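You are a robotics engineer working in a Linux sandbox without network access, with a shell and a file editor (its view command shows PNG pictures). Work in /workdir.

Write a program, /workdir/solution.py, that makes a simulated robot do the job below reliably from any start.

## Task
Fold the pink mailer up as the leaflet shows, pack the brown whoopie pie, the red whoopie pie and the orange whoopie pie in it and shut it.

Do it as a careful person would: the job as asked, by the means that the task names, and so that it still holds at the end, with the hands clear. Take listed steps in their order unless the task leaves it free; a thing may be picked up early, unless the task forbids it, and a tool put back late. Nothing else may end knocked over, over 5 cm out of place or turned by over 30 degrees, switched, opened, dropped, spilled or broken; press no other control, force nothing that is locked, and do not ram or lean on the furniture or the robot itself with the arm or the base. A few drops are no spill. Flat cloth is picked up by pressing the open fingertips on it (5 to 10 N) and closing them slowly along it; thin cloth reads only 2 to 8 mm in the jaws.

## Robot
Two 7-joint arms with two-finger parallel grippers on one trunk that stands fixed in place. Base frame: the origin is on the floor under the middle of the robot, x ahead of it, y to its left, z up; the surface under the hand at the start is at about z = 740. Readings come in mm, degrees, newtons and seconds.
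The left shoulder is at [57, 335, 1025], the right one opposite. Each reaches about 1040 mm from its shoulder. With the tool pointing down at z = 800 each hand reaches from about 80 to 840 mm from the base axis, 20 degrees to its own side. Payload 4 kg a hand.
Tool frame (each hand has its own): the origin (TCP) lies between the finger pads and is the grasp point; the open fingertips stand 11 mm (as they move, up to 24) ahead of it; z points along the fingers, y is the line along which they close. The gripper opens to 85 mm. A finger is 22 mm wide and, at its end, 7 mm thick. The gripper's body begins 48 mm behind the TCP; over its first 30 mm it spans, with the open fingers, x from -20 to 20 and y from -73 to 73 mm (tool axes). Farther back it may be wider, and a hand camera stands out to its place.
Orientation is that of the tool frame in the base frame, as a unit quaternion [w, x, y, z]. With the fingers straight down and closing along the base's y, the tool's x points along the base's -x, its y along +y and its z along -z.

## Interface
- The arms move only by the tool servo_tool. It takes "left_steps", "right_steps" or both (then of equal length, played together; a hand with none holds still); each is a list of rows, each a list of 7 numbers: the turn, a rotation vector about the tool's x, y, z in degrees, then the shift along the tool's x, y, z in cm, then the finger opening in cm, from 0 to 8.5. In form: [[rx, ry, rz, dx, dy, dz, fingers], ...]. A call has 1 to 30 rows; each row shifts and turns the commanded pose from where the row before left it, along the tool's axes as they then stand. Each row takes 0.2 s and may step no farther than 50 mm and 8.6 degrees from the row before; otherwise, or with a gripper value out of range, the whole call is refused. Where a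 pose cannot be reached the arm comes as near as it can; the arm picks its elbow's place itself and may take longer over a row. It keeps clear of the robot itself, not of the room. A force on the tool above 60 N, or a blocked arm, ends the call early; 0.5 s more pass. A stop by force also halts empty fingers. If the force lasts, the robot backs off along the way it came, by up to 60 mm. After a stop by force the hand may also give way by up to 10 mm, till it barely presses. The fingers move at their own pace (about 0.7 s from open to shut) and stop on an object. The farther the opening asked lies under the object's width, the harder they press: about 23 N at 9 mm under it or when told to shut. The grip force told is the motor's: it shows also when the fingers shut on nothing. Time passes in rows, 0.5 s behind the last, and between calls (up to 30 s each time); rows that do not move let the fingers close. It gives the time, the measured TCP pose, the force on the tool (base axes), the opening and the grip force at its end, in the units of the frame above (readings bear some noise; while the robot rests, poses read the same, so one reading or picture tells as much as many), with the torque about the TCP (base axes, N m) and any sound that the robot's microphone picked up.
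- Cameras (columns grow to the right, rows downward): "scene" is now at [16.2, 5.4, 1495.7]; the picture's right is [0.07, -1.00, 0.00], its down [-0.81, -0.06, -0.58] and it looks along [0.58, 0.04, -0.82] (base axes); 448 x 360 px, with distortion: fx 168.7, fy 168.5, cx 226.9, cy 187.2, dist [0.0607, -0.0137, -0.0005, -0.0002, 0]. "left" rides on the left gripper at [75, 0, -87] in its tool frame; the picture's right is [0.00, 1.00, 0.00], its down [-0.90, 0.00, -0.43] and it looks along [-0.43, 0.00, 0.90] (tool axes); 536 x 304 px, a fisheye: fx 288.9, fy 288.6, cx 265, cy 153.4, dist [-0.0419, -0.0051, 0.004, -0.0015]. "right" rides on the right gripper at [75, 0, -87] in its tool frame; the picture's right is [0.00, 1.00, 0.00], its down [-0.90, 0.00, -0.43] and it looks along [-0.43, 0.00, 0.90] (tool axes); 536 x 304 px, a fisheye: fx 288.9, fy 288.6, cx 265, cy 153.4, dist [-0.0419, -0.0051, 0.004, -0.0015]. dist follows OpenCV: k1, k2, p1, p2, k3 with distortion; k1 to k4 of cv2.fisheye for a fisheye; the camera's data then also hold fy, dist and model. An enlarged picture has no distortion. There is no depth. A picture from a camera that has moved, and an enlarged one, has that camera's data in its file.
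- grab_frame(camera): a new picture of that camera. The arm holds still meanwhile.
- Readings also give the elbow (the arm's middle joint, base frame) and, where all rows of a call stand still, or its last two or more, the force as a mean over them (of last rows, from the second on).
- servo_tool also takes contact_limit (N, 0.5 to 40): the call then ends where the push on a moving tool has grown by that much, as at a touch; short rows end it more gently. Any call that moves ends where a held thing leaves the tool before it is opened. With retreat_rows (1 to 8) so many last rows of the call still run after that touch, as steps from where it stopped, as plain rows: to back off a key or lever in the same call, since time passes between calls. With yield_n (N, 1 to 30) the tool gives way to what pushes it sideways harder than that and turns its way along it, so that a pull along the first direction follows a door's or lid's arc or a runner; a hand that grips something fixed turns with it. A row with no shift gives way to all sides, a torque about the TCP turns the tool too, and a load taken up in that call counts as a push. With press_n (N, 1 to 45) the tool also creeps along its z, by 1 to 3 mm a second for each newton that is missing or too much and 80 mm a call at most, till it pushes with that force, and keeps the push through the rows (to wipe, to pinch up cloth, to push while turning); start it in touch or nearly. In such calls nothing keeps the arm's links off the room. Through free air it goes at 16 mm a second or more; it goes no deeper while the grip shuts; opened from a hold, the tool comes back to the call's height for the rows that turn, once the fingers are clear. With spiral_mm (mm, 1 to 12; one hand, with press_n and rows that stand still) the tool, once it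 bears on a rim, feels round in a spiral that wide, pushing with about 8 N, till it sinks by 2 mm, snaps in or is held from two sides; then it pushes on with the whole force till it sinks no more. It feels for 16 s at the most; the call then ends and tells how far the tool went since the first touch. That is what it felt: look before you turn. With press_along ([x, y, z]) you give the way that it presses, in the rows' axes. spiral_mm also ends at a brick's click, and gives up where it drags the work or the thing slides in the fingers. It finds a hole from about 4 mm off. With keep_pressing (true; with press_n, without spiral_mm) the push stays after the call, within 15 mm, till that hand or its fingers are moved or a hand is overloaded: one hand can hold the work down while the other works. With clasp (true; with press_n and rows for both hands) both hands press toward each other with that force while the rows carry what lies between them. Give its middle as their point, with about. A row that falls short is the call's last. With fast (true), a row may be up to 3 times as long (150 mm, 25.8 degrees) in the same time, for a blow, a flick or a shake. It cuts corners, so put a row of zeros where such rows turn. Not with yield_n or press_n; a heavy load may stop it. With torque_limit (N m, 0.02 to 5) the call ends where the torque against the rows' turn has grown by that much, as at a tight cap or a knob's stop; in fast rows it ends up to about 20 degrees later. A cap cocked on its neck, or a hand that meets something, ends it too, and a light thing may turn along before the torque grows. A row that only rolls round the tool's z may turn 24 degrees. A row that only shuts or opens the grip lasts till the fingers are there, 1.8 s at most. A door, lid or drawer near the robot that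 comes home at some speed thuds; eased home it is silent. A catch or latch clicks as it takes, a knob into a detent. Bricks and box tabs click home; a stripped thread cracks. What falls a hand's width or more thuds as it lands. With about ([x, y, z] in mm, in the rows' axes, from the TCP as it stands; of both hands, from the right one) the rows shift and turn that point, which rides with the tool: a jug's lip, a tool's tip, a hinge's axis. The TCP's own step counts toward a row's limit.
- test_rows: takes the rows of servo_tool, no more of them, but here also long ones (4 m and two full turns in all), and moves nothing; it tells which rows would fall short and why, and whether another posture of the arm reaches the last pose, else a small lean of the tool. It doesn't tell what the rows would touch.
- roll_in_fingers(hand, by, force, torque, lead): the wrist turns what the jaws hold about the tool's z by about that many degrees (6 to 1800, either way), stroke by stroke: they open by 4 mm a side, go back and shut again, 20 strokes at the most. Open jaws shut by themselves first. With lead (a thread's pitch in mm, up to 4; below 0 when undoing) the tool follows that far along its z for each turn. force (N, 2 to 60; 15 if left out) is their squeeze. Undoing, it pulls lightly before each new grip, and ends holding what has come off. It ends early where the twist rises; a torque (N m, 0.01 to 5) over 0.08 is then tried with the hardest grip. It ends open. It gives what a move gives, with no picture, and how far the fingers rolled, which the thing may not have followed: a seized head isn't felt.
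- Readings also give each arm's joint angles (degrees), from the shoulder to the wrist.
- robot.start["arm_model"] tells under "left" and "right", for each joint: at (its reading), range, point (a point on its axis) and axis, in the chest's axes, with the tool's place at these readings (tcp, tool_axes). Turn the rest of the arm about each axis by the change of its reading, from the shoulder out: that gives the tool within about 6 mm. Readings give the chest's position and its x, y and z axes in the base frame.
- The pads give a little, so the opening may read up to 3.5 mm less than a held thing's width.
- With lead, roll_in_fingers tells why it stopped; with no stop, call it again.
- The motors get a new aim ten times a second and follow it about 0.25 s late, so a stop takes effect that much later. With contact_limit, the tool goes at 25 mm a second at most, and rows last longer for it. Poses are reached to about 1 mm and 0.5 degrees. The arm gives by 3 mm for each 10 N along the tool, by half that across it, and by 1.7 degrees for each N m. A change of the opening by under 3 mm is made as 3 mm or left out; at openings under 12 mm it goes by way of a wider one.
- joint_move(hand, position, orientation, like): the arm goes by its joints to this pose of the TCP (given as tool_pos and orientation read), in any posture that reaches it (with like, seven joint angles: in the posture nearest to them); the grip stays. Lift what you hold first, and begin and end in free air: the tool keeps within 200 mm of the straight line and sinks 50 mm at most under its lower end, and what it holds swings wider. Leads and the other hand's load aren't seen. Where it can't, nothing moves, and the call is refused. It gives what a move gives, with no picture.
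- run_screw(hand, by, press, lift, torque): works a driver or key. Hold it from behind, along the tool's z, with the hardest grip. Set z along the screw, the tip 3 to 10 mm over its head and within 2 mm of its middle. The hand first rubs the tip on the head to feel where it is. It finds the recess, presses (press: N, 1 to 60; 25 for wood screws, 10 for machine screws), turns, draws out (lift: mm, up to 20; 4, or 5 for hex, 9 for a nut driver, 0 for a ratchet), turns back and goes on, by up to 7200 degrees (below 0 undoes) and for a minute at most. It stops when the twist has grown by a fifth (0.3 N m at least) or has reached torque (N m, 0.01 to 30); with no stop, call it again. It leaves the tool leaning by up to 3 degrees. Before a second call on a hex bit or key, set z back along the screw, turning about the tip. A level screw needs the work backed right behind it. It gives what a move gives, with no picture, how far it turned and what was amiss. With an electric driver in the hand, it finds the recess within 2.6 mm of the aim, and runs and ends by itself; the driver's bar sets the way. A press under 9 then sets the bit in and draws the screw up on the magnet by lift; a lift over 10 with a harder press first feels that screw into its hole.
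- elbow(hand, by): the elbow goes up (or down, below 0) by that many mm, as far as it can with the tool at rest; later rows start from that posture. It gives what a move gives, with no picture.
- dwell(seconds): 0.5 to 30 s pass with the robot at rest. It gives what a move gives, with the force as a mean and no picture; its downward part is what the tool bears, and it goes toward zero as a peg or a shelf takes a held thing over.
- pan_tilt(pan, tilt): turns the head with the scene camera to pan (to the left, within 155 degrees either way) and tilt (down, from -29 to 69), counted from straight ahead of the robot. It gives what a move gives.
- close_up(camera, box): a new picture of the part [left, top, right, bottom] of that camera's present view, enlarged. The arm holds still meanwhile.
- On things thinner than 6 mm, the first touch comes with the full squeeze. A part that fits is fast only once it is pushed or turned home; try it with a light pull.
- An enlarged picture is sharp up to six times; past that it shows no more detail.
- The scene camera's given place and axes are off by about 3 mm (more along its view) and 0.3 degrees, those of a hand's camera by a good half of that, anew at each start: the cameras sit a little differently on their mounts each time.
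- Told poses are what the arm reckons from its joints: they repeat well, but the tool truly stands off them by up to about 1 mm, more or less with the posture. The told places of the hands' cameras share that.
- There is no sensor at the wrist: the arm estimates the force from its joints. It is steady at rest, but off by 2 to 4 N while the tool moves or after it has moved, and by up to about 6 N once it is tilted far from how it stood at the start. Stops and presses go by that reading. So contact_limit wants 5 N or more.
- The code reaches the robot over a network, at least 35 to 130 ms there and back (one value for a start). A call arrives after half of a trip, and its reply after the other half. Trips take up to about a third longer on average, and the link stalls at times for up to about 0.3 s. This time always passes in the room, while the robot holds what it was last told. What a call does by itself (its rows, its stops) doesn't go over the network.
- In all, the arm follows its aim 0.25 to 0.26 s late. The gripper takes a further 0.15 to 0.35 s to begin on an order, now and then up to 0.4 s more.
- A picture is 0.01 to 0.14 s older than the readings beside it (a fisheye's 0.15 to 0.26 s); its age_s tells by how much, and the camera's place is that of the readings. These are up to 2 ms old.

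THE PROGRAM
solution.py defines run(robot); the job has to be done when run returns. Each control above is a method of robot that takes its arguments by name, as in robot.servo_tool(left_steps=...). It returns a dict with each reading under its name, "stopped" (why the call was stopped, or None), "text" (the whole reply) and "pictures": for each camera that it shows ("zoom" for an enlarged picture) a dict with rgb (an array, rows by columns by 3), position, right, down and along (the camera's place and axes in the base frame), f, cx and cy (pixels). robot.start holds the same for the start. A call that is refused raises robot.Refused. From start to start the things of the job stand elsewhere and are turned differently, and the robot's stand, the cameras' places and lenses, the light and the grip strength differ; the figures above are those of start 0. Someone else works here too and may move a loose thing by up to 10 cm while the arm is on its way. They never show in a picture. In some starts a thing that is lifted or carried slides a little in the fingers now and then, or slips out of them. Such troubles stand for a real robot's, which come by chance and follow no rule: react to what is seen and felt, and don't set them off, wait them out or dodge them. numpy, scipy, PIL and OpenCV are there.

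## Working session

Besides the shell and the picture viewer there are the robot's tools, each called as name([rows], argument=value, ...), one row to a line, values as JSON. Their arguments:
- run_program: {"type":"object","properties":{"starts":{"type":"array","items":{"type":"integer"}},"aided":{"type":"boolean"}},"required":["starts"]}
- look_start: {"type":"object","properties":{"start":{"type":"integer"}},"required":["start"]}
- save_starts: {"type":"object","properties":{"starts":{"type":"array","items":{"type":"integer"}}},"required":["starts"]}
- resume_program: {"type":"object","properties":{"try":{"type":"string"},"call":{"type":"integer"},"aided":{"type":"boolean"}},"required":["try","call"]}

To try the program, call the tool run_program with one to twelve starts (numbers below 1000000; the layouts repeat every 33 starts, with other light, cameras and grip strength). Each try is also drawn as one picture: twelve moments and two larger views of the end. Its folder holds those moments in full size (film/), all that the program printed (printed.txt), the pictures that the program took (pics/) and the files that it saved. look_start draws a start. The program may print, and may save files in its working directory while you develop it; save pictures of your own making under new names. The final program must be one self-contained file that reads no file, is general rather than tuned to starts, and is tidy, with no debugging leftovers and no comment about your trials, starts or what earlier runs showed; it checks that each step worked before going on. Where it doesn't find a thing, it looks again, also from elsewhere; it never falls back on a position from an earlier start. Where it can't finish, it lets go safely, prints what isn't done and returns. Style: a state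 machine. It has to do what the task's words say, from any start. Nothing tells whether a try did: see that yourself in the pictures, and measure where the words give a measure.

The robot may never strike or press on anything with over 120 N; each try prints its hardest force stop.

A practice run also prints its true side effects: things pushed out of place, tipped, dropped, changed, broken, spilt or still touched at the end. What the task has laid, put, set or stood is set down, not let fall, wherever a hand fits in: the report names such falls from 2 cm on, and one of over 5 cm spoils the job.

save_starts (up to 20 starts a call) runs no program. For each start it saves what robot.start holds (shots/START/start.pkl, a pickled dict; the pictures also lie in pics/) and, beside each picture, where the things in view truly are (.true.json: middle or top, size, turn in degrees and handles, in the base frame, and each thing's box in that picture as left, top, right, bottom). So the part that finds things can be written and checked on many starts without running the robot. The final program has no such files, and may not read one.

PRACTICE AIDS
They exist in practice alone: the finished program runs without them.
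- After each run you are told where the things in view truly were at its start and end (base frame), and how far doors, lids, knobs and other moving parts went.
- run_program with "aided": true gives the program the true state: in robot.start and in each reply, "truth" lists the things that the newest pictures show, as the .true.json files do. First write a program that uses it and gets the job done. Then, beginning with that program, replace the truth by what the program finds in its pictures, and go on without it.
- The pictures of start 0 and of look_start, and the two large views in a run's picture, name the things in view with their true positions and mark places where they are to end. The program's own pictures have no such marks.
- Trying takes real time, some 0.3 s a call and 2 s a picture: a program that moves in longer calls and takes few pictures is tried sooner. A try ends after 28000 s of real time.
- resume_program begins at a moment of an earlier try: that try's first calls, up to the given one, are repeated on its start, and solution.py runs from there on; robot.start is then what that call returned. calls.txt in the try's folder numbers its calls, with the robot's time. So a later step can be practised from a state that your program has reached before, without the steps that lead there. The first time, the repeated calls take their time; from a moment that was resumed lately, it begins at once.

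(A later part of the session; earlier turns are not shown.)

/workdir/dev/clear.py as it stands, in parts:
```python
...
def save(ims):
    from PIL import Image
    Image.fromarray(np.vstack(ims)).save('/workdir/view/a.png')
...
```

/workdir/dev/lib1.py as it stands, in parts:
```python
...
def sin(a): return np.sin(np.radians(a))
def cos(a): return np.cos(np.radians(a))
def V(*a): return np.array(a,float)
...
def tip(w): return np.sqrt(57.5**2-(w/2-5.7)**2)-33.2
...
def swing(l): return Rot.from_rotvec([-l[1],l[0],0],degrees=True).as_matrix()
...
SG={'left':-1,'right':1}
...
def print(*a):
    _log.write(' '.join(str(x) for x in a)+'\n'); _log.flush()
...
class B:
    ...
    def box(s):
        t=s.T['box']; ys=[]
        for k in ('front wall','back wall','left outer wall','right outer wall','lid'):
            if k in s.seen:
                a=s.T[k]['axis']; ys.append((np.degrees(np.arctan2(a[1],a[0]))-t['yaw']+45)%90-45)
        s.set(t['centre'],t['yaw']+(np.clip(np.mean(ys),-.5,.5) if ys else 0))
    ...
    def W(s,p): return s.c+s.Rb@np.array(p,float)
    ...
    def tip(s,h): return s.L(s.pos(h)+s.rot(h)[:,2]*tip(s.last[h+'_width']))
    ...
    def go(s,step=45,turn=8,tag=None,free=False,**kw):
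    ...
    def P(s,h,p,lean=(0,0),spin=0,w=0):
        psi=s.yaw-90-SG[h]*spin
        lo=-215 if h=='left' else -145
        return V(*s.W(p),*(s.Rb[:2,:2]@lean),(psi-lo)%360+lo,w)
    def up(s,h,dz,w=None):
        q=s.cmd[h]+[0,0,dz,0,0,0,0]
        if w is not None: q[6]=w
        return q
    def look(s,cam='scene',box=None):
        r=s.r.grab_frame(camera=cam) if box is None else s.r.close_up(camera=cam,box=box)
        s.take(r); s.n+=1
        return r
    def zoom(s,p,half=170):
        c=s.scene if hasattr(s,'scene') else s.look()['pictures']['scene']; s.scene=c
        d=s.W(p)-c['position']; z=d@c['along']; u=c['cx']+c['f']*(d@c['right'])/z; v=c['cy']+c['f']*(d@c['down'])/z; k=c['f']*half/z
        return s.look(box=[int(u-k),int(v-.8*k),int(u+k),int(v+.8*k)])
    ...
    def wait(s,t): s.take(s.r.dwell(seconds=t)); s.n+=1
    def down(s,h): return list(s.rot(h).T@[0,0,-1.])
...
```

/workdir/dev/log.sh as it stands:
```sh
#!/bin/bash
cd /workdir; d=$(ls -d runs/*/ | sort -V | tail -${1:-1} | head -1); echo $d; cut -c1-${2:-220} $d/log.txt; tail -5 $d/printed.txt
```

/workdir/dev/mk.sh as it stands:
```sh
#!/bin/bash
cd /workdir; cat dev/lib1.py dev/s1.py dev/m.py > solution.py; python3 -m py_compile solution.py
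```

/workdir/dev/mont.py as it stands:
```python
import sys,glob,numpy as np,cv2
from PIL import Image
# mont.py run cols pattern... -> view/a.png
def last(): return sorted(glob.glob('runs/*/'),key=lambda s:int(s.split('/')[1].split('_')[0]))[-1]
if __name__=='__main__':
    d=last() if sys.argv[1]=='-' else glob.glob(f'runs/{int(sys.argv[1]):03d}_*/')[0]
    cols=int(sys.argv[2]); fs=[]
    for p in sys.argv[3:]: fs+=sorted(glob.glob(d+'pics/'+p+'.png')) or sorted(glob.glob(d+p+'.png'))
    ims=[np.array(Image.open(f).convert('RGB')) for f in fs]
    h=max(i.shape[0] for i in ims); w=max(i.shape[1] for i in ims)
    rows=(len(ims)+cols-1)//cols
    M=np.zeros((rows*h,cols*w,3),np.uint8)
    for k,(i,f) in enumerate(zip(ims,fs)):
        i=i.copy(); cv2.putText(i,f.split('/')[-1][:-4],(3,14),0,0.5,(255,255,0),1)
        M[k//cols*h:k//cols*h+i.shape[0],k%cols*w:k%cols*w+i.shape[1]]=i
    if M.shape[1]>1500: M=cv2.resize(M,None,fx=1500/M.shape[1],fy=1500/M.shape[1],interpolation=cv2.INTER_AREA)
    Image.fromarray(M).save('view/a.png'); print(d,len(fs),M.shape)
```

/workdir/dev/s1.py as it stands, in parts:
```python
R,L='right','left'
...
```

resume_program(try="043_start17", call=212, aided=true)

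```text
start 17: the program ran to its end; ended at 433 s after 27 calls; force stops 0; side effects: none; picture: runs/045_start17/film.png
truly, at the start (base frame, mm): pink mailer middle [457.0, -144.0, 741.0], turned -88.0 degrees; brown whoopie pie middle [658.0, 90.0, 766.0], turned 121.0 degrees; pink mailer inside top [461.0, -144.0, 743.0], turned -88.0 degrees; red whoopie pie middle [599.0, 150.0, 766.0], turned 135.0 degrees; orange whoopie pie middle [540.0, 209.0, 766.0], turned 149.0 degrees; berry cream round middle [670.0, 328.0, 750.0], turned 90.0 degrees; pink mailer right outer wall middle [461.0, -277.0, 741.0], turned to -0.0 degrees (shut 90.0, open 0.0); pink mailer right back ear middle [539.0, -265.0, 741.0], turned to 0.0 degrees (shut 90.0, open 0.0); pink mailer right wall top middle [461.0, -309.0, 741.0], turned to -0.0 degrees (shut 90.0, open 0.0); serving board middle [599.0, 150.0, 745.0], turned 135.0 degrees; vanilla cream round middle [671.0, 412.0, 750.0], turned 90.0 degrees; pink mailer back wall middle [538.0, -142.0, 741.0], turned to -0.0 degrees (shut 90.0, open 0.0); pink mailer right inner wall middle [462.0, -341.0, 741.0], turned to -0.0 degrees (shut 90.0, open 0.0); pink mailer right front ear middle [381.0, -269.0, 741.0], turned to -0.0 degrees (shut 90.0, open 0.0); pink mailer right lid wing middle [620.0, -253.0, 741.0], turned to 0.0 degrees (shut 90.0, open 0.0); pink mailer front wall middle [377.0, -147.0, 741.0], turned to 0.0 degrees (shut 90.0, open 0.0)
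truly, at the end (base frame, mm): pink mailer middle [499.0, -179.0, 741.0], turned -89.0 degrees; brown whoopie pie middle [658.0, 90.0, 766.0], turned 122.0 degrees; pink mailer inside top [503.0, -179.0, 743.0], turned -89.0 degrees; red whoopie pie middle [599.0, 150.0, 766.0], turned 135.0 degrees; orange whoopie pie middle [540.0, 209.0, 766.0], turned 149.0 degrees; serving board middle [599.0, 150.0, 745.0], turned 135.0 degrees; pink mailer left lid wing middle [567.0, -65.0, 846.0], turned to 0.7 degrees (shut 90.0, open 0.0); pink mailer right lid wing middle [572.0, -291.0, 847.0], turned to 1.0 degrees (shut 90.0, open 0.0); pink mailer right wall top middle [502.0, -280.0, 799.0], turned to 94.3 degrees (shut 90.0, open 0.0); pink mailer left back ear middle [526.0, -79.0, 769.0], turned to 89.4 degrees (shut 90.0, open 0.0); pink mailer left wall top middle [497.0, -79.0, 800.0], turned to 87.3 degrees (shut 90.0, open 0.0); pink mailer right outer wall middle [502.0, -283.0, 771.0], turned to 89.5 degrees (shut 90.0, open 0.0); pink mailer left outer wall middle [497.0, -76.0, 771.0], turned to 89.5 degrees (shut 90.0, open 0.0); pink mailer right inner wall middle [501.0, -276.0, 771.0], turned to 85.0 degrees (shut 90.0, open 0.0); pink mailer left inner wall middle [497.0, -83.0, 772.0], turned to 91.9 degrees (shut 90.0, open 0.0); berry cream round middle [670.0, 328.0, 750.0], turned 90.0 degrees
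truly, parts that move: pink mailer right outer wall turns from 90 (shut) to 0 (open) degrees: -0 at the start, -0 to 89.5 on the way, 89.5 at the end; pink mailer right back ear turns from 90 (shut) to 0 (open) degrees: 0 at the start, 0 to 0 on the way, 0 at the end; pink mailer right wall top turns from 90 (shut) to 0 (open) degrees: -0 at the start, -0 to 94.3 on the way, 94.3 at the end; pink mailer back wall turns from 90 (shut) to 0 (open) degrees: -0 at the start, -0 to 89.1 on the way, 89.1 at the end; pink mailer right inner wall turns from 90 (shut) to 0 (open) degrees: -0 at the start, -0 to 85 on the way, 85 at the end; pink mailer right front ear turns from 90 (shut) to 0 (open) degrees: -0 at the start, -0 to -0 on the way, -0 at the end; pink mailer right lid wing turns from 90 (shut) to 0 (open) degrees: 0 at the start, 0 to 1 on the way, 1 at the end; pink mailer front wall turns from 90 (shut) to 0 (open) degrees: 0 at the start, 0 to 89.2 on the way, 89.2 at the end
```

```bash
cd /workdir; dev/log.sh 1 200; python3 dev/mont.py - 3 '*zoom' '*left' 
```

```text
runs/045_start17/
{'name': 'brown whoopie pie', 'centre': [658.0, 90.0, 766.0], 'size': [53.0, 53.0, 33.0], 'yaw': 121.0, 'tilt': 0, 'foot_top_z': [750.0, 783.0]}
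7 down l t413 tip [-265.9  164.1   28.9] err [-0.1 -0.3 -0.2] F [ 1.7 -0.6  0.4] w 71.3 0.1 q7 132.0 
8 w62 l t415 tip [-265.1  164.6   28.8] err [ 0.5  0.3 -0.2] F [0.6 0.2 0.7] w 62.1 0.1 q7 132.5 
10 w59 l t416 tip [-265.1  164.7   28.1] err [ 0.5  0.4 -0.9] F [0.6 0.2 0.6] w 59.1 0.1 q7 132.5 
12 w56 l t418 tip [-265.1  164.6   28.5] err [ 0.5  0.3 -0.5] F [0.7 0.4 0.7] w 55.9 0.1 q7 132.5 
14 w53 l t420 tip [-265.3  164.6   29. ] err [ 0.3  0.3 -0. ] F [0.4 0.2 0.4] w 53.1 0.4 q7 132.6 
16 w50 l t421 tip [-265.3  164.5   28.6] err [ 0.3  0.2 -0.5] F [ 0.5 -0.1  0.7] w 50.4 0.5 q7 132.6 
   TEXT ['stopped in row 4 (left hand): the held thing left the tool; the commanded pose is now the measured one']
18 w47 l t423 tip [-265.4  164.5   28.6] err [ 0.2  0.2 -0.6] F [1.6 1.4 0.7] w 48.1 7.1 q7 132.6 stopped in row 4 (left hand): 
   TEXT ['stopped in row 3 (left hand): the held thing left the tool; the commanded pose is now the measured one']
20 up l t424 tip [-265.   164.    40.7] err [ 0.4 -0.5 -2.8] F [ 1.  -0.2 -1.3] w 47.6 0.0 q7 132.9 stopped in row 3 (left hand): 
{'name': 'brown whoopie pie', 'centre': [658.0, 90.0, 766.0], 'size': [53.0, 53.0, 33.0], 'yaw': 122.0, 'tilt': 0, 'foot_top_z': [750.0, 783.0]}
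{'name': 'brown whoopie pie', 'centre': [658.0, 90.0, 766.0], 'size': [53.0, 53.0, 33.0], 'yaw': 122.0, 'tilt': 0, 'foot_top_z': [750.0, 783.0]}
24 dn l t430 tip [-265.1  165.    32. ] err [0.  1.  6.2] F [-0.  -1.2 10.5] w 48.3 4.2 q7 132.7 
25 open l t432 tip [-265.1  164.1   25.4] err [-0.   0.1 -0.2] F [0.8 0.1 0.1] w 64.9 0.0 q7 132.3 
{'name': 'brown whoopie pie', 'centre': [658.0, 90.0, 766.0], 'size': [53.0, 53.0, 33.0], 'yaw': 122.0, 'tilt': 0, 'foot_top_z': [750.0, 783.0]}
runs/045_start17/ 12 (2000, 1500, 3)
```

View /workdir/view/a.png

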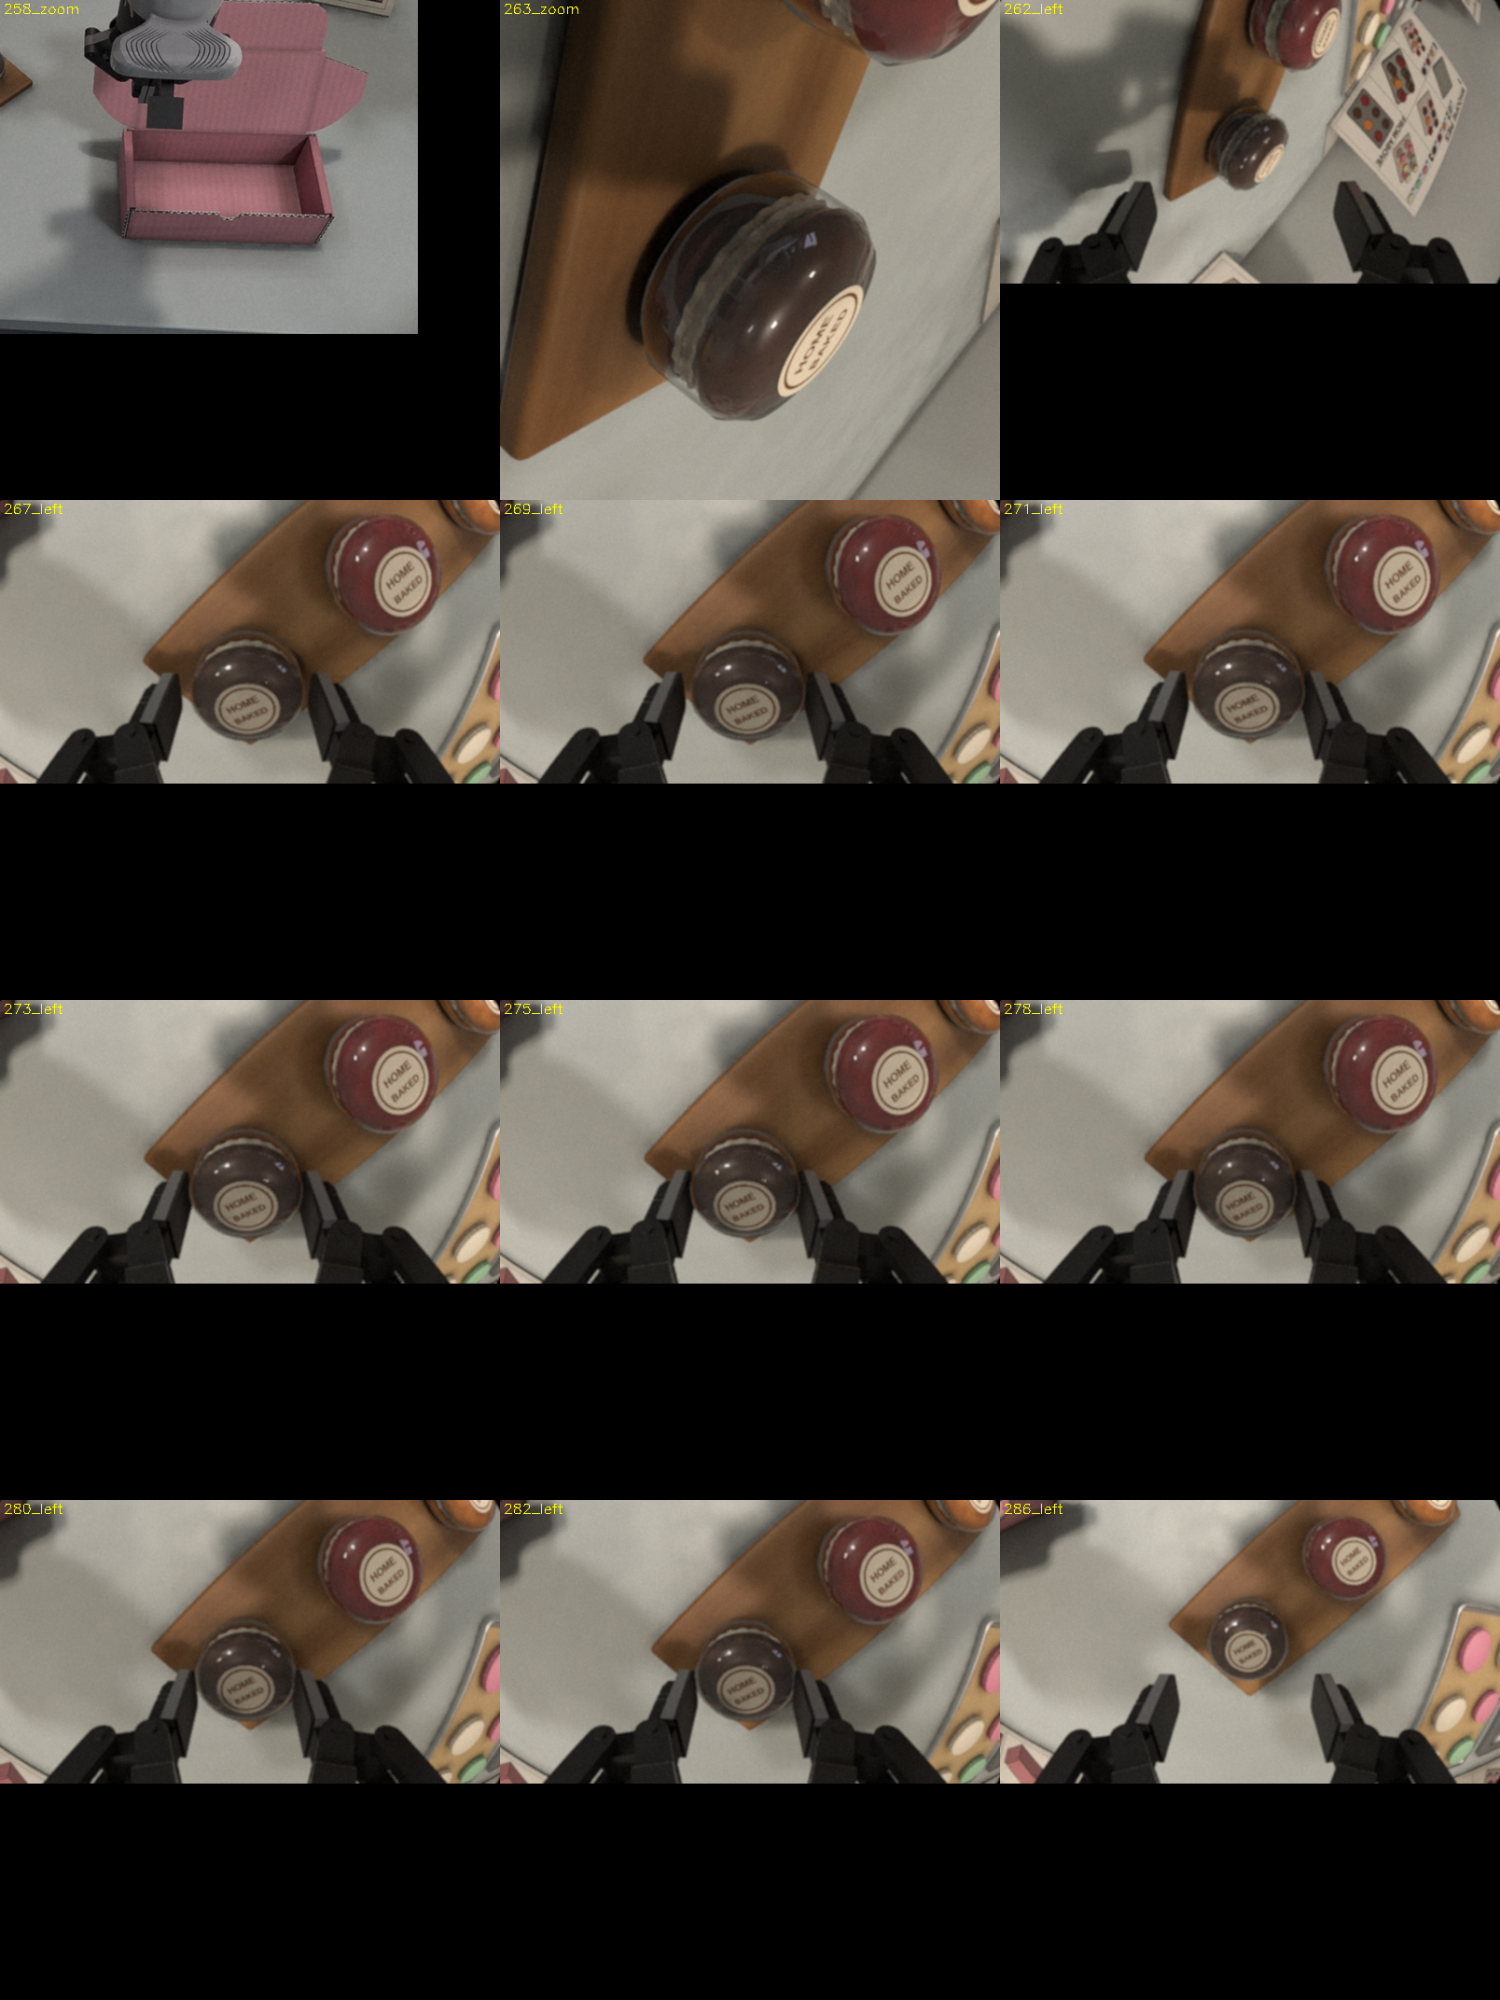

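```bash
cd /workdir; cat > dev/m.py <<'E'
def main(b):
    b.look(); b.box()
    b.go(left=[b.up(L,60)],free=True)
    for name,dz,ws in (('brown',6,(58,55,52,49)),('red',11,(57,54,51,48)),('orange',15,(59,56,53,50)),('brown',14,(57,54,51,48))):
        name+=' whoopie pie'
        p=b.L(V(*b.T[name]['centre'])); z=10+dz
        b.go(left=[b.P(L,p+[0,0,60],(0,0),0,71)],free=True); b.look('left'); p=b.L(V(*b.T[name]['centre']))
        b.go(left=[b.P(L,[p[0],p[1],z],(0,0),0,71)],step=10,tag='down %d'%dz)
        for w in ws:
            r=b.go(left=[b.P(L,[p[0],p[1],z],(0,0),0,w)]*5,tag='w%d'%w)
            if r['left_grip_force']>3: break
        b.go(left=[b.up(L,12)],step=4,tag='up'); b.look('left'); print(b.T[name])
        b.go(left=[b.up(L,0)]*15,tag='rest'); b.look('left'); print(b.T[name])
        if b.T[name]['centre'][2]>770: b.go(left=[b.up(L,-11.5)],step=4,tag='dn')
        b.go(left=[b.up(L,0,65)]*4); b.go(left=[b.up(L,60)])
E
dev/mk.sh
```

```text
(no output)
```

resume_program(try="043_start17", call=212, aided=true)

```text
start 17: the program ran to its end; ended at 486 s after 58 calls; force stops 0; side effects: none; picture: runs/046_start17/film.png
truly, at the start (base frame, mm): pink mailer middle [457.0, -144.0, 741.0], turned -88.0 degrees; brown whoopie pie middle [658.0, 90.0, 766.0], turned 121.0 degrees; pink mailer inside top [461.0, -144.0, 743.0], turned -88.0 degrees; red whoopie pie middle [599.0, 150.0, 766.0], turned 135.0 degrees; orange whoopie pie middle [540.0, 209.0, 766.0], turned 149.0 degrees; berry cream round middle [670.0, 328.0, 750.0], turned 90.0 degrees; pink mailer right outer wall middle [461.0, -277.0, 741.0], turned to -0.0 degrees (shut 90.0, open 0.0); pink mailer right back ear middle [539.0, -265.0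, 741.0], turned to 0.0 degrees (shut 90.0, open 0.0); pink mailer right wall top middle [461.0, -309.0, 741.0], turned to -0.0 degrees (shut 90.0, open 0.0); serving board middle [599.0, 150.0, 745.0], turned 135.0 degrees; vanilla cream round middle [671.0, 412.0, 750.0], turned 90.0 degrees; pink mailer back wall middle [538.0, -142.0, 741.0], turned to -0.0 degrees (shut 90.0, open 0.0); pink mailer right inner wall middle [462.0, -341.0, 741.0], turned to -0.0 degrees (shut 90.0, open 0.0); pink mailer right front ear middle [381.0, -269.0, 741.0], turned to -0.0 degrees (shut 90.0, open 0.0); pink mailer right lid wing middle [620.0, -253.0, 741.0], turned to 0.0 degrees (shut 90.0, open 0.0); pink mailer front wall middle [377.0, -147.0, 741.0], turned to 0.0 degrees (shut 90.0, open 0.0)
truly, at the end (base frame, mm): pink mailer middle [499.0, -179.0, 741.0], turned -89.0 degrees; brown whoopie pie middle [659.0, 90.0, 766.0], turned 122.0 degrees; pink mailer inside top [503.0, -179.0, 743.0], turned -89.0 degrees; red whoopie pie middle [599.0, 150.0, 766.0], turned 135.0 degrees; orange whoopie pie middle [540.0, 208.0, 766.0], turned 148.0 degrees; serving board middle [599.0, 150.0, 745.0], turned 135.0 degrees; pink mailer left lid wing middle [567.0, -65.0, 846.0], turned to 0.7 degrees (shut 90.0, open 0.0); pink mailer right lid wing middle [572.0, -291.0, 847.0], turned to 1.0 degrees (shut 90.0, open 0.0); pink mailer right wall top middle [502.0, -280.0, 799.0], turned to 94.3 degrees (shut 90.0, open 0.0); pink mailer left back ear middle [526.0, -79.0, 769.0], turned to 89.4 degrees (shut 90.0, open 0.0); pink mailer right outer wall middle [502.0, -283.0, 771.0], turned to 89.5 degrees (shut 90.0, open 0.0); pink mailer left wall top middle [497.0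, -79.0, 800.0], turned to 87.3 degrees (shut 90.0, open 0.0); pink mailer right inner wall middle [501.0, -276.0, 771.0], turned to 85.0 degrees (shut 90.0, open 0.0); pink mailer left outer wall middle [497.0, -76.0, 771.0], turned to 89.5 degrees (shut 90.0, open 0.0); pink mailer left inner wall middle [497.0, -83.0, 772.0], turned to 91.9 degrees (shut 90.0, open 0.0); berry cream round middle [670.0, 328.0, 750.0], turned 90.0 degrees
truly, parts that move: pink mailer right outer wall turns from 90 (shut) to 0 (open) degrees: -0 at the start, -0 to 89.5 on the way, 89.5 at the end; pink mailer right back ear turns from 90 (shut) to 0 (open) degrees: 0 at the start, 0 to 0 on the way, 0 at the end; pink mailer right wall top turns from 90 (shut) to 0 (open) degrees: -0 at the start, -0 to 94.3 on the way, 94.3 at the end; pink mailer back wall turns from 90 (shut) to 0 (open) degrees: -0 at the start, -0 to 89.1 on the way, 89.1 at the end; pink mailer right inner wall turns from 90 (shut) to 0 (open) degrees: -0 at the start, -0 to 85 on the way, 85 at the end; pink mailer right front ear turns from 90 (shut) to 0 (open) degrees: -0 at the start, -0 to -0 on the way, -0 at the end; pink mailer right lid wing turns from 90 (shut) to 0 (open) degrees: 0 at the start, 0 to 1 on the way, 1 at the end; pink mailer front wall turns from 90 (shut) to 0 (open) degrees: 0 at the start, 0 to 89.2 on the way, 89.2 at the end
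```

```bash
cd /workdir; dev/log.sh 1 170
```

```text
runs/046_start17/
5 down 6 l t407 tip [-265.9  164.3   15.7] err [ 0.   0.  -0.4] F [-0.3 -0.8  1.7] w 71.3 0.0 q7 132.4 
6 w58 l t409 tip [-266.1  164.7   15.6] err [-0.2  0.3 -0.4] F [ 0.8 -0.1 -0.1] w 58.0 0.1 q7 132.5 
7 w55 l t411 tip [-266.1  164.5   15. ] err [-0.2  0.2 -1. ] F [ 0.7 -0.1 -0.1] w 55.2 0.1 q7 132.5 
8 w52 l t412 tip [-265.9  164.7   15.2] err [ 0.   0.4 -0.9] F [ 0.8 -0.3  0.5] w 52.4 0.3 q7 132.5 
   TEXT ['stopped in row 5 (left hand): the held thing left the tool; the commanded pose is now the measured one']
9 w49 l t414 tip [-266.   164.8   15.9] err [-0.1  0.4 -0.3] F [ 0.7 -0.3  0. ] w 50.4 1.7 q7 132.5 stopped in row 5 (left hand): 
10 up l t415 tip [-265.6  164.5   27.7] err [ 0.4 -0.2 -0.1] F [ 1.   0.7 -1.5] w 49.9 1.4 q7 132.8 
{'name': 'brown whoopie pie', 'centre': [658.0, 90.0, 778.0], 'size': [53.0, 53.0, 33.0], 'yaw': 121.0, 'tilt': 0, 'foot_top_z': [762.0, 795.0]}
12 rest l t419 tip [-265.8  164.5   27.2] err [ 0.2 -0.2 -0.6] F [ 1.   0.7 -1.6] w 49.9 0.8 q7 132.8 
{'name': 'brown whoopie pie', 'centre': [658.0, 90.0, 778.0], 'size': [53.0, 53.0, 33.0], 'yaw': 121.0, 'tilt': 0, 'foot_top_z': [762.0, 795.0]}
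14 dn l t422 tip [-265.7  164.8   17.3] err [0.3 0.1 1. ] F [0.2 0.3 1. ] w 49.9 0.9 q7 132.6 
19 down 11 l t428 tip [-326.6  106.7   20.5] err [ 0.3  0.2 -0.5] F [-0.6  0.   1.7] w 70.8 0.0 q7 126.9 
20 w57 l t430 tip [-326.8  107.4   20.5] err [ 0.1  0.9 -0.5] F [ 1.4 -0.4 -0.8] w 56.8 0.0 q7 127.1 
21 w54 l t431 tip [-326.6  107.4   21.3] err [0.3 0.8 0.3] F [ 2.2 -0.9  0.7] w 54.1 0.0 q7 126.9 
22 w51 l t433 tip [-326.6  107.4   21. ] err [ 0.3  0.8 -0.1] F [ 2.2 -0.8  1.2] w 51.3 0.6 q7 126.9 
23 w48 l t435 tip [-326.7  107.4   21.2] err [0.2 0.8 0.3] F [ 1.6 -1.3 -0.5] w 47.6 3.1 q7 126.9 
24 up l t436 tip [-326.7  107.    33. ] err [0.2 0.4 0.1] F [ 0.2  0.4 -1.9] w 47.6 2.8 q7 127.3 
{'name': 'red whoopie pie', 'centre': [599.0, 150.0, 778.0], 'size': [53.0, 53.0, 33.0], 'yaw': 135.0, 'tilt': 0, 'foot_top_z': [762.0, 795.0]}
26 rest l t440 tip [-326.6  107.    32.7] err [ 0.3  0.4 -0.2] F [ 0.1  0.3 -2. ] w 47.6 2.8 q7 127.3 
{'name': 'red whoopie pie', 'centre': [599.0, 150.0, 778.0], 'size': [53.0, 53.0, 33.0], 'yaw': 135.0, 'tilt': 0, 'foot_top_z': [762.0, 795.0]}
28 dn l t441 tip [-326.7  106.8   21.5] err [0.2 0.2 0.1] F [2.2 0.7 1.7] w 47.6 2.9 q7 127.0 
33 down 15 l t448 tip [-386.5   49.3   24.9] err [ 0.6  0.5 -0.2] F [-0.8 -0.9  0.8] w 71.3 0.0 q7 123.5 
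34 w59 l t450 tip [-386.7   49.3   24.8] err [ 0.4  0.5 -0.2] F [ 0.1 -0.  -0.7] w 59.1 0.0 q7 123.6 
35 w56 l t452 tip [-386.5   49.2   25.3] err [0.6 0.4 0.2] F [ 0.2 -0.5 -1.2] w 56.4 0.1 q7 123.7 
36 w53 l t453 tip [-386.5   49.2   24.6] err [ 0.6  0.4 -0.4] F [ 0.1 -0.5 -1.1] w 53.1 0.1 q7 123.7 
   TEXT ['stopped in row 5 (left hand): the held thing left the tool; the commanded pose is now the measured one']
37 w50 l t455 tip [-386.7   48.9   25.4] err [0.4 0.2 0.3] F [ 0.3 -0.2 -1.4] w 50.4 0.7 q7 123.8 stopped in row 5 (left hand): 
38 up l t456 tip [-387.1   48.9   37.1] err [-0.4 -0.1 -0.2] F [ 1.3  0.8 -1.2] w 49.9 1.0 q7 124.5 
{'name': 'orange whoopie pie', 'centre': [539.0, 209.0, 778.0], 'size': [53.0, 53.0, 33.0], 'yaw': 148.0, 'tilt': 0, 'foot_top_z': [762.0, 795.0]}
40 rest l t460 tip [-387.    48.8   37. ] err [-0.3 -0.1 -0.3] F [ 1.3  0.8 -1.2] w 49.9 0.6 q7 124.6 
{'name': 'orange whoopie pie', 'centre': [540.0, 209.0, 778.0], 'size': [53.0, 53.0, 33.0], 'yaw': 148.0, 'tilt': 0, 'foot_top_z': [762.0, 795.0]}
42 dn l t462 tip [-386.4   48.9   26.6] err [ 0.3 -0.   0.8] F [ 0.6 -0.6  1.2] w 49.9 0.8 q7 123.9 
47 down 14 l t470 tip [-266.  165.   24.] err [-0.3 -0.3 -0.2] F [ 0.9 -1.   1.5] w 71.5 0.1 q7 133.3 
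48 w57 l t472 tip [-266.4  165.7   24.1] err [-0.6  0.4  0. ] F [ 1.3  1.1 -1.2] w 57.5 0.1 q7 133.0 
49 w54 l t473 tip [-266.4  165.2   24.5] err [-0.6 -0.1  0.4] F [ 0.2  0.6 -1. ] w 54.5 0.2 q7 133.0 
50 w51 l t475 tip [-266.4  165.2   24. ] err [-0.6 -0.1 -0.2] F [ 0.3  0.6 -1. ] w 52.0 0.5 q7 133.0 
51 w48 l t477 tip [-266.4  165.4   24.3] err [-0.6  0.1  0.3] F [ 1.5  0.7 -1.1] w 48.1 2.2 q7 133.0 
52 up l t478 tip [-266.   165.3   36.2] err [-0.2  0.   0.2] F [1.2 0.2 0.3] w 48.1 2.5 q7 133.4 
{'name': 'brown whoopie pie', 'centre': [659.0, 90.0, 778.0], 'size': [53.0, 53.0, 33.0], 'yaw': 122.0, 'tilt': 0, 'foot_top_z': [762.0, 795.0]}
54 rest l t482 tip [-266.4  165.4   35.8] err [-0.6  0.1 -0.2] F [ 0.9  0.3 -0.3] w 48.1 2.1 q7 133.4 
{'name': 'brown whoopie pie', 'centre': [659.0, 91.0, 778.0], 'size': [53.0, 53.0, 33.0], 'yaw': 122.0, 'tilt': 0, 'foot_top_z': [762.0, 795.0]}
56 dn l t483 tip [-265.8  165.6   24. ] err [ 0.   0.3 -0.5] F [ 0.9 -0.9  2.1] w 48.1 2.6 q7 133.1 
```

```bash
cd /workdir
cat >> dev/lib1.py <<'E'
    def Q(s,h,p,back,x,w=0):
        back=s.Rb@back/np.linalg.norm(back); n=np.hypot(*back[:2])+1e-12
        lean=back[:2]/n*np.degrees(np.arctan2(n,back[2])); x=swing(lean).T@s.Rb@x
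        lo=-215 if h=='left' else -145
        return V(*s.W(p),*lean,(np.degrees(np.arctan2(x[1],x[0]))-lo)%360+lo,w)
E
cat >> dev/s1.py <<'E'
def pack(b,name,X,Y,to=None):
    name+=' whoopie pie'; l=(0,-12); P=lambda x,y,z,w:b.P(L,[x,y,z],l,0,w)
    p=b.L(V(*b.T[name]['centre']))
    b.go(left=[P(p[0],p[1]-15,95,70)],free=True); b.look('left'); p=b.L(V(*b.T[name]['centre']))
    b.go(left=[P(p[0],p[1],55,70)]); b.go(left=[P(p[0],p[1],23,70)],step=12)
    b.go(left=[P(p[0],p[1],23,48)]*6,tag='grip')
    b.go(left=[P(p[0],p[1],40,48)],step=8,tag='lift')
    b.go(left=[P(p[0],p[1],90,48),P(-170,min(p[1],0),90,48),P(X,Y-15,90,48),P(X,Y,50,48)],step=30,tag='over')
    b.go(left=[P(X,Y,16.3,48)],step=7,tag='down')
    b.go(left=[P(X,Y,16.3,56)]*4); b.go(left=[P(X,Y-6,50,56)],step=12)
    if to:
        g=np.sign(to)
        b.go(left=[P(0,Y-6,50,0),P(X-g*44,Y-6,50,0),P(X-g*44,Y,14,0)],step=15)
        b.go(left=[P(to-g*38.5,Y,14,0),P(to-g*44,Y,14,0)],step=6)
    b.go(left=[P(b.tip(L)[0],Y-18,95,0)],free=True); b.look('left'); print(name,b.L(b.T[name]['centre']),b.T[name]['tilt']); b.box()
EX=V(1,0,0)
def lidf(e): return V(0,52.5,59.7),V(0,-cos(e),sin(e)),V(0,-sin(e),-cos(e))
def rim(b,h,p,lean,spin,N=20,z=59.5):
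    b.go(**{h:[b.P(h,[*p,z+35],lean,spin)]},free=True)
    b.go(**{h:[b.P(h,[*p,z+9],lean,spin)]})
    b.go(**{h:[b.P(h,[*p,z-8],lean,spin)]},contact_limit=6,step=4)
    b.go(**{h:[b.cmd[h]]*6},press_n=N,keep_pressing=True,press_along=b.down(h),tag='hold')
def wing(b,h,e=111):
    g=SG[h]; o,d,n=lidf(e); back=g*EX*sin(60)+d*cos(60); x=-g*EX*cos(60)+d*sin(60); see=lambda t:b.see(t,(g*80,60,100),130)
    def at(X,N,w): return b.Q(h,o+g*X*EX+50*d+(N-w/2)*n-11*x,back,x,w)
    def arc(a,r=42): return at(92+r*cos(a)+1.5*sin(a),r*sin(a)-1.5*cos(a)-6.5,np.interp(a,(50,90),(0,44)))
    b.go(**{h:[at(190,-35,0)+[0,0,30,0,0,0,0]]},free=True); b.go(**{h:[at(128,-30,0)]},step=20)
    b.go(**{h:[arc(a,np.interp(a,(0,60),(34,42))) for a in range(0,46,15)]},step=6,tag='45'); see('45')
    b.go(**{h:[arc(a) for a in range(55,91,7)]},step=4,tag='90'); see('90')
    b.go(**{h:[at(76,35,40),at(56,28,32)]},step=4,tag='in'); see('in')
    b.go(**{h:[at(56,w-1.5,w) for w in (27,22,18,18,18,18)]},tag='pinch'); see('pinch'); b.wait(7)
    b.go(**{h:[at(56,30,36),at(80,35,44),at(135,35,44)]},step=8); b.go(**{h:[at(190,20,0)+[0,0,30,0,0,0,0]]},free=True); see('rest')
def flap(b,X=10):
    see=lambda t:b.see(t,(0,60,110),150)
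    def at(e,f,w,s=12):
        o,d,_=lidf(e); _,u,_=lidf(e-f); return b.Q(R,o+X*EX+99.3*d+s*u,u,-EX,w)
    b.go(right=[at(113,23,70,75)],free=True); b.go(right=[at(113,23,70)],step=15)
    b.go(right=[at(113,23,0)]*5,tag='pinch'); see('pinch')
    b.go(right=[at(113+22*k,23+95*k,0) for k in np.linspace(0,1,9)],turn=5,tag='bend'); see('bend'); b.wait(7)
    b.go(right=[at(135-24*k,118-48*k,0) for k in np.linspace(0,1,5)],turn=5,tag='back')
    b.go(right=[at(111,70,40)]*3); b.go(right=[at(111,70,40,75)],step=15,free=True); see('rest')
E
cat > dev/m.py <<'E'
def main(b):
    b.look(); b.box()
    b.go(left=[b.up(L,20)],free=True)
    pack(b,'brown',28,19,60); pack(b,'red',-28,19,-60); pack(b,'orange',0,-7)
    b.go(left=[b.P(L,[-220,0,130],(-30,0),60)]); b.see('packed'); b.box()
    rim(b,R,(45,-51.5),(15,-5),0); b.see('held'); b.box()
    wing(b,L)
    b.go(right=[b.up(R,40),b.P(R,[220,0,150],(30,0),60)],free=True)
    b.go(left=[b.P(L,[-130,-60,130],(-20,-5),0)],free=True); b.see(); b.box()
    rim(b,L,(-55,-51.5),(-20,-5),0); b.see('held'); b.box()
    wing(b,R)
    b.go(right=[b.P(R,[150,90,240],(20,0),90)],free=True)
    flap(b)
E
dev/mk.sh
```

```text
(no output)
```

```bash
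cd /workdir; sed -i 's/at(113+22\*k,23+95\*k,0)/at(113+30*k,23+95*k,0)/; s/at(135-24\*k,118-48\*k,0)/at(143-32*k,118-48*k,0)/' dev/s1.py; dev/mk.sh
```

```text
(no output)
```

resume_program(try="043_start17", call=212, aided=true)

```text
start 17: the program ran to its end; ended at 575 s after 98 calls; force stops 1, the hardest at 60 N; side effects: pie box front is still touched; picture: runs/047_start17/film.png
truly, at the start (base frame, mm): pink mailer middle [457.0, -144.0, 741.0], turned -88.0 degrees; brown whoopie pie middle [658.0, 90.0, 766.0], turned 121.0 degrees; pink mailer inside top [461.0, -144.0, 743.0], turned -88.0 degrees; red whoopie pie middle [599.0, 150.0, 766.0], turned 135.0 degrees; orange whoopie pie middle [540.0, 209.0, 766.0], turned 149.0 degrees; berry cream round middle [670.0, 328.0, 750.0], turned 90.0 degrees; pink mailer right outer wall middle [461.0, -277.0, 741.0], turned to -0.0 degrees (shut 90.0, open 0.0); pink mailer right back ear middle [539.0, -265.0, 741.0], turned to 0.0 degrees (shut 90.0, open 0.0); pink mailer right wall top middle [461.0, -309.0, 741.0], turned to -0.0 degrees (shut 90.0, open 0.0); serving board middle [599.0, 150.0, 745.0], turned 135.0 degrees; vanilla cream round middle [671.0, 412.0, 750.0], turned 90.0 degrees; pink mailer back wall middle [538.0, -142.0, 741.0], turned to -0.0 degrees (shut 90.0, open 0.0); pink mailer right inner wall middle [462.0, -341.0, 741.0], turned to -0.0 degrees (shut 90.0, open 0.0); pink mailer right front ear middle [381.0, -269.0, 741.0], turned to -0.0 degrees (shut 90.0, open 0.0); pink mailer right lid wing middle [620.0, -253.0, 741.0], turned to 0.0 degrees (shut 90.0, open 0.0); pink mailer front wall middle [377.0, -147.0, 741.0], turned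 to 0.0 degrees (shut 90.0, open 0.0)
truly, at the end (base frame, mm): pink mailer middle [504.0, -180.0, 741.0], turned -90.0 degrees; brown whoopie pie middle [525.0, -239.0, 759.0], turned 123.0 degrees; pink mailer inside top [508.0, -180.0, 743.0], turned -90.0 degrees; red whoopie pie middle [522.0, -117.0, 759.0], turned 134.0 degrees; orange whoopie pie middle [498.0, -179.0, 759.0], turned 147.0 degrees; pink mailer tuck flap middle [572.0, -180.0, 912.0], turned to 62.3 degrees (shut 90.0, open 0.0); pink mailer left wall top middle [504.0, -80.0, 800.0], turned to 86.7 degrees (shut 90.0, open 0.0); pink mailer front wall middle [452.0, -180.0, 770.0], turned to 89.8 degrees (shut 90.0, open 0.0); pink mailer left inner wall middle [504.0, -84.0, 772.0], turned to 92.6 degrees (shut 90.0, open 0.0); pink mailer left outer wall middle [504.0, -77.0, 771.0], turned to 89.5 degrees (shut 90.0, open 0.0); pink mailer left lid wing middle [553.0, -89.0, 854.0], turned to 92.7 degrees (shut 90.0, open 0.0); pink mailer lid middle [572.0, -180.0, 846.0], turned to -21.1 degrees (shut 90.0, open 0.0); pink mailer back wall middle [555.0, -180.0, 771.0], turned to 90.7 degrees (shut 90.0, open 0.0); pink mailer right lid wing middle [552.0, -271.0, 854.0], turned to 93.2 degrees (shut 90.0, open 0.0); pink mailer right front ear middle [475.0, -280.0, 769.0], turned to 89.4 degrees (shut 90.0, open 0.0); pink mailer right wall top middle [504.0, -280.0, 799.0], turned to 92.9 degrees (shut 90.0, open 0.0)
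truly, parts that move: pink mailer right outer wall turns from 90 (shut) to 0 (open) degrees: -0 at the start, -0 to 89.6 on the way, 89.5 at the end; pink mailer right back ear turns from 90 (shut) to 0 (open) degrees: 0 at the start, 0 to 0 on the way, 0 at the end; pink mailer right wall top turns from 90 (shut) to 0 (open) degrees: -0 at the start, -0 to 94.3 on the way, 92.9 at the end; pink mailer back wall turns from 90 (shut) to 0 (open) degrees: -0 at the start, -0 to 91.3 on the way, 90.7 at the end; pink mailer right inner wall turns from 90 (shut) to 0 (open) degrees: -0 at the start, -0 to 86.4 on the way, 86.4 at the end; pink mailer right front ear turns from 90 (shut) to 0 (open) degrees: -0 at the start, -0 to 89.4 on the way, 89.4 at the end; pink mailer right lid wing turns from 90 (shut) to 0 (open) degrees: 0 at the start, 0 to 156.9 on the way, 93.2 at the end; pink mailer front wall turns from 90 (shut) to 0 (open) degrees: 0 at the start, 0 to 91.3 on the way, 89.8 at the end
```

```bash
cd /workdir; dev/log.sh 1 170
```

```text
runs/047_start17/
7 grip l t409 tip [-267.3  164.7   23.9] err [-1.5  0.4  0.8] F [ 1.2 -0.6  0.4] w 48.8 1.7 q7 117.9 
8 lift l t410 tip [-267.4  164.4   40.7] err [-1.5  0.1  0.6] F [ 0.9 -0.1 -1.5] w 48.8 1.7 q7 118.3 
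9 over l t415 tip [27.6 20.9 50.6] err [-0.4  2.   0.5] F [ 0.5 -1.9  0.7] w 48.8 2.0 q7 103.0 
10 down l t416 tip [27.3 20.3 17. ] err [-0.7  1.4  0.6] F [ 1.7 -0.5  0.7] w 48.8 1.7 q7 101.4 
brown whoopie pie [58.4 21.8 19. ] 0
21 grip l t435 tip [-328.7  106.3   22.7] err [-1.7 -0.2 -0.4] F [0.4 1.8 0.6] w 48.8 2.2 q7 111.2 
22 lift l t436 tip [-328.4  106.5   39.6] err [-1.4 -0.  -0.5] F [-0.1 -0.2 -1.4] w 48.8 1.7 q7 112.8 
23 over l t440 tip [-29.5  19.   48.6] err [-1.4  0.  -1.5] F [ 0.5 -0.   0.7] w 48.8 2.1 q7 98.7 
24 down l t442 tip [-29.5  19.   15.1] err [-1.4  0.  -1.3] F [-0.3 -0.2  2.3] w 48.8 2.2 q7 97.1 
red whoopie pie [-60.6  20.2  19. ] 0
35 grip l t458 tip [-387.6   48.5   24.2] err [-0.4 -0.3  1.2] F [1.  1.2 0.7] w 48.1 2.2 q7 105.7 
36 lift l t460 tip [-387.9   48.4   41.4] err [-0.7 -0.4  1.4] F [ 0.5  0.5 -1.9] w 48.1 1.7 q7 108.2 
37 over l t464 tip [-0.5 -5.7 51.2] err [-0.4  1.3  1.2] F [ 0.8 -1.9  0.4] w 48.1 1.9 q7 96.7 
38 down l t466 tip [-0.6 -5.8 17. ] err [-0.5  1.2  0.7] F [1.4 0.8 1.9] w 48.1 2.2 q7 95.1 
orange whoopie pie [-0.1 -6.  19. ] 0
45     packed box [499.0, -179.0, 741.0] -89.0 0 Lfe=89 Li=92 Lw=1 Lo=90 Lt=87 Lid=-20 Ri=85 Rw=1 Ro=90 Rt=94
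49 hold r t480 tip [ 45.5 -49.8  59.2] err [-0.1  0.9 -1.1] F [ 2.6 -2.6 20. ] w 0.0 17.3 q7 109.8 
50     held box [499.0, -179.0, 741.0] -89.0 0 B=89 F=91 Lfe=89 Li=92 Lw=1 Lt=87 Lid=-20 Ri=85 Rw=1 Ro=90 Rt=94
53 45 l t486 tip [-127.    47.8  105.2] err [-0.1  0.1  0.4] F [-0.6  3.1  0.1] w 0.0 21.8 q7 65.6 
54     45 box [499.0, -179.0, 743.0] -89.0 2 B=91 F=91 Li=92 Lw=25 Lo=90 Lt=87 Lid=-12 Ri=85 Rw=1 Ro=90 Rt=94
55 90 l t490 tip [-99.4  55.1 102.1] err [-0.3  0.7 -0.1] F [-1.6  0.6  0.5] w 43.7 0.0 q7 64.9 
56     90 box [499.0, -179.0, 742.0] -89.0 0 B=91 F=91 Li=92 Lw=89 Lo=90 Lt=87 Lid=-13 Ri=85 Rw=1 Ro=90 Rt=94
57 in l t493 tip [-61.7  56.  102.5] err [-0.2  0.3  0.8] F [ 0.5 -0.7  0.3] w 32.4 0.4 q7 63.5 
58     in box [499.0, -179.0, 741.0] -89.0 0 B=90 F=91 Li=92 Lw=142 Lo=90 Lt=87 Lid=-21 Ri=85 Ro=90 Rt=94 Tuck=1
59 pinch l t495 tip [-61.7  60.4 100.3] err [-0.2  0.4  0.2] F [ 1.4 -0.4  2.4] w 17.9 0.8 q7 63.9 
60     pinch box [499.0, -179.0, 741.0] -89.0 0 B=90 F=91 Li=92 Lw=156 Lo=90 Lt=87 Lid=-21 Ri=85 Ro=90 Rt=94 Tuck=1
64     rest box [500.0, -179.0, 741.0] -89.0 0 B=90 F=91 Li=92 Lw=93 Lo=90 Lt=87 Lid=-22 Ri=85 Rw=1 Ro=90 Rt=94
67      box [500.0, -179.0, 741.0] -89.0 0 F=91 Lfe=89 Li=92 Lw=93 Lo=90 Lt=87 Lid=-22 Ri=85 Rw=1 Ro=90 Rt=94
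71 hold l t522 tip [-54.4 -50.   59.6] err [ 0.1 -0.  -1. ] F [-2.8 -1.5 19.6] w 0.0 21.6 q7 91.8 
72     held box [500.0, -179.0, 741.0] -89.0 0 B=90 F=91 Lfe=89 Li=92 Lw=93 Lo=90 Lt=87 Lid=-22 Ri=85 Rw=1 Rt=94
75 45 r t529 tip [127.7  47.9 104.8] err [ 0.8  0.1 -0. ] F [0.4 0.1 1.6] w 0.0 19.4 q7 76.9 
76     45 box [500.0, -180.0, 743.0] -89.0 2 B=91 F=91 Li=92 Lw=93 Lo=90 Lt=87 Lid=-11 Ri=85 Rw=24 Ro=90 Rt=94
77 90 r t532 tip [100.   55.3 102.4] err [1.  0.8 0.2] F [ 1.2 -0.4  2.5] w 43.9 0.0 q7 75.7 
78     90 box [500.0, -180.0, 742.0] -89.0 1 B=91 F=91 Li=92 Lw=93 Lo=90 Lt=87 Lid=-13 Ri=85 Rw=89 Ro=90 Rt=94
79 in r t535 tip [ 61.8  56.5 102.5] err [0.1 0.6 0.7] F [-0.5 -1.6  2.6] w 33.6 0.5 q7 72.9 
80     in box [500.0, -180.0, 741.0] -89.0 0 F=91 Li=92 Lw=93 Lo=90 Lt=87 Lid=-21 Ri=85 Rw=144 Ro=90 Rt=94 Tuck=1
81 pinch r t537 tip [ 61.4  60.8 100.7] err [-0.1  0.7  0.6] F [-1.2 -1.5  3.9] w 17.9 1.4 q7 73.2 
82     pinch box [500.0, -180.0, 741.0] -89.0 0 F=91 Li=92 Lw=93 Lo=90 Lt=87 Lid=-22 Ri=85 Rw=157 Ro=90 Rt=94 Tuck=1
86     rest box [500.0, -180.0, 741.0] -89.0 0 B=90 F=91 Li=92 Lw=93 Lo=90 Lt=87 Lid=-21 Ri=85 Rw=93 Ro=90 Rt=94
90 pinch r t558 tip [  9.   89.3 162.4] err [-1.  -1.8 -0.6] F [ 0.5 -1.9  0.3] w 2.8 21.6 q7 46.5 
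91     pinch box [500.0, -180.0, 741.0] -89.0 0 B=88 F=91 Li=92 Lw=93 Lo=90 Lt=87 Lid=-19 Ri=85 Rw=93 Rt=94 Tuck=19
   TEXT ['stopped in row 17 (right hand): the force on the tool passed its limit at 60 N (the readings are from after the stop) (hand on the other arm); the commanded pos
92 bend r t563 tip [  9.7 119.6 134.4] err [ 0.3 -0.8 11.1] F [ 1.8 -1.1  4.7] w 3.2 21.7 q7 -59.2 stopped in row 17 (right hand)
93     bend box [504.0, -180.0, 741.0] -90.0 0 B=87 F=89 Li=92 Lw=93 Lo=90 Lt=87 Lid=-42 Ri=86 Rw=93 Rt=94 Tuck=107
95 back r t572 tip [  9.8  80.6 159.5] err [-0.4  1.4 -0.7] F [1.6 0.3 3.8] w 3.2 22.2 q7 -43.6 
98     rest box [504.0, -180.0, 741.0] -90.0 0 B=91 F=90 Li=93 Lw=93 Lo=90 Lt=87 Lid=-21 Ri=86 Rw=93 Rt=93 Tuck=62
```

```bash
cd /workdir; ls runs/047_start17/film; tail -1 runs/047_start17/calls.txt; ls runs/047_start17/pics/*zoom.png | tail -4; python3 - <<'E'
from PIL import Image
import glob,numpy as np
f=sorted(glob.glob('/workdir/runs/047_start17/pics/*zoom.png'))
g=sorted(glob.glob('/workdir/runs/047_start17/film/*.png'))
fs=[f[1],f[-3],f[-2],f[-1],g[-2],g[-3]]
ims=[Image.open(x).convert('RGB').resize((448,358)) for x in fs]
M=Image.new('RGB',(448*3,358*2))
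for i,m in enumerate(ims): M.paste(m,(i%3*448,i//3*358))
M.save('/workdir/view/a.png')
E
```

```text
00_401s.png
01_402s.png
02_423s.png
03_423s.png
04_447s.png
05_473s.png
06_473s.png
07_503s.png
08_532s.png
09_532s.png
10_563s.png
11_575s.png
310 575.3 s close_up
runs/047_start17/pics/349_zoom.png
runs/047_start17/pics/354_zoom.png
runs/047_start17/pics/357_zoom.png
runs/047_start17/pics/362_zoom.png
```

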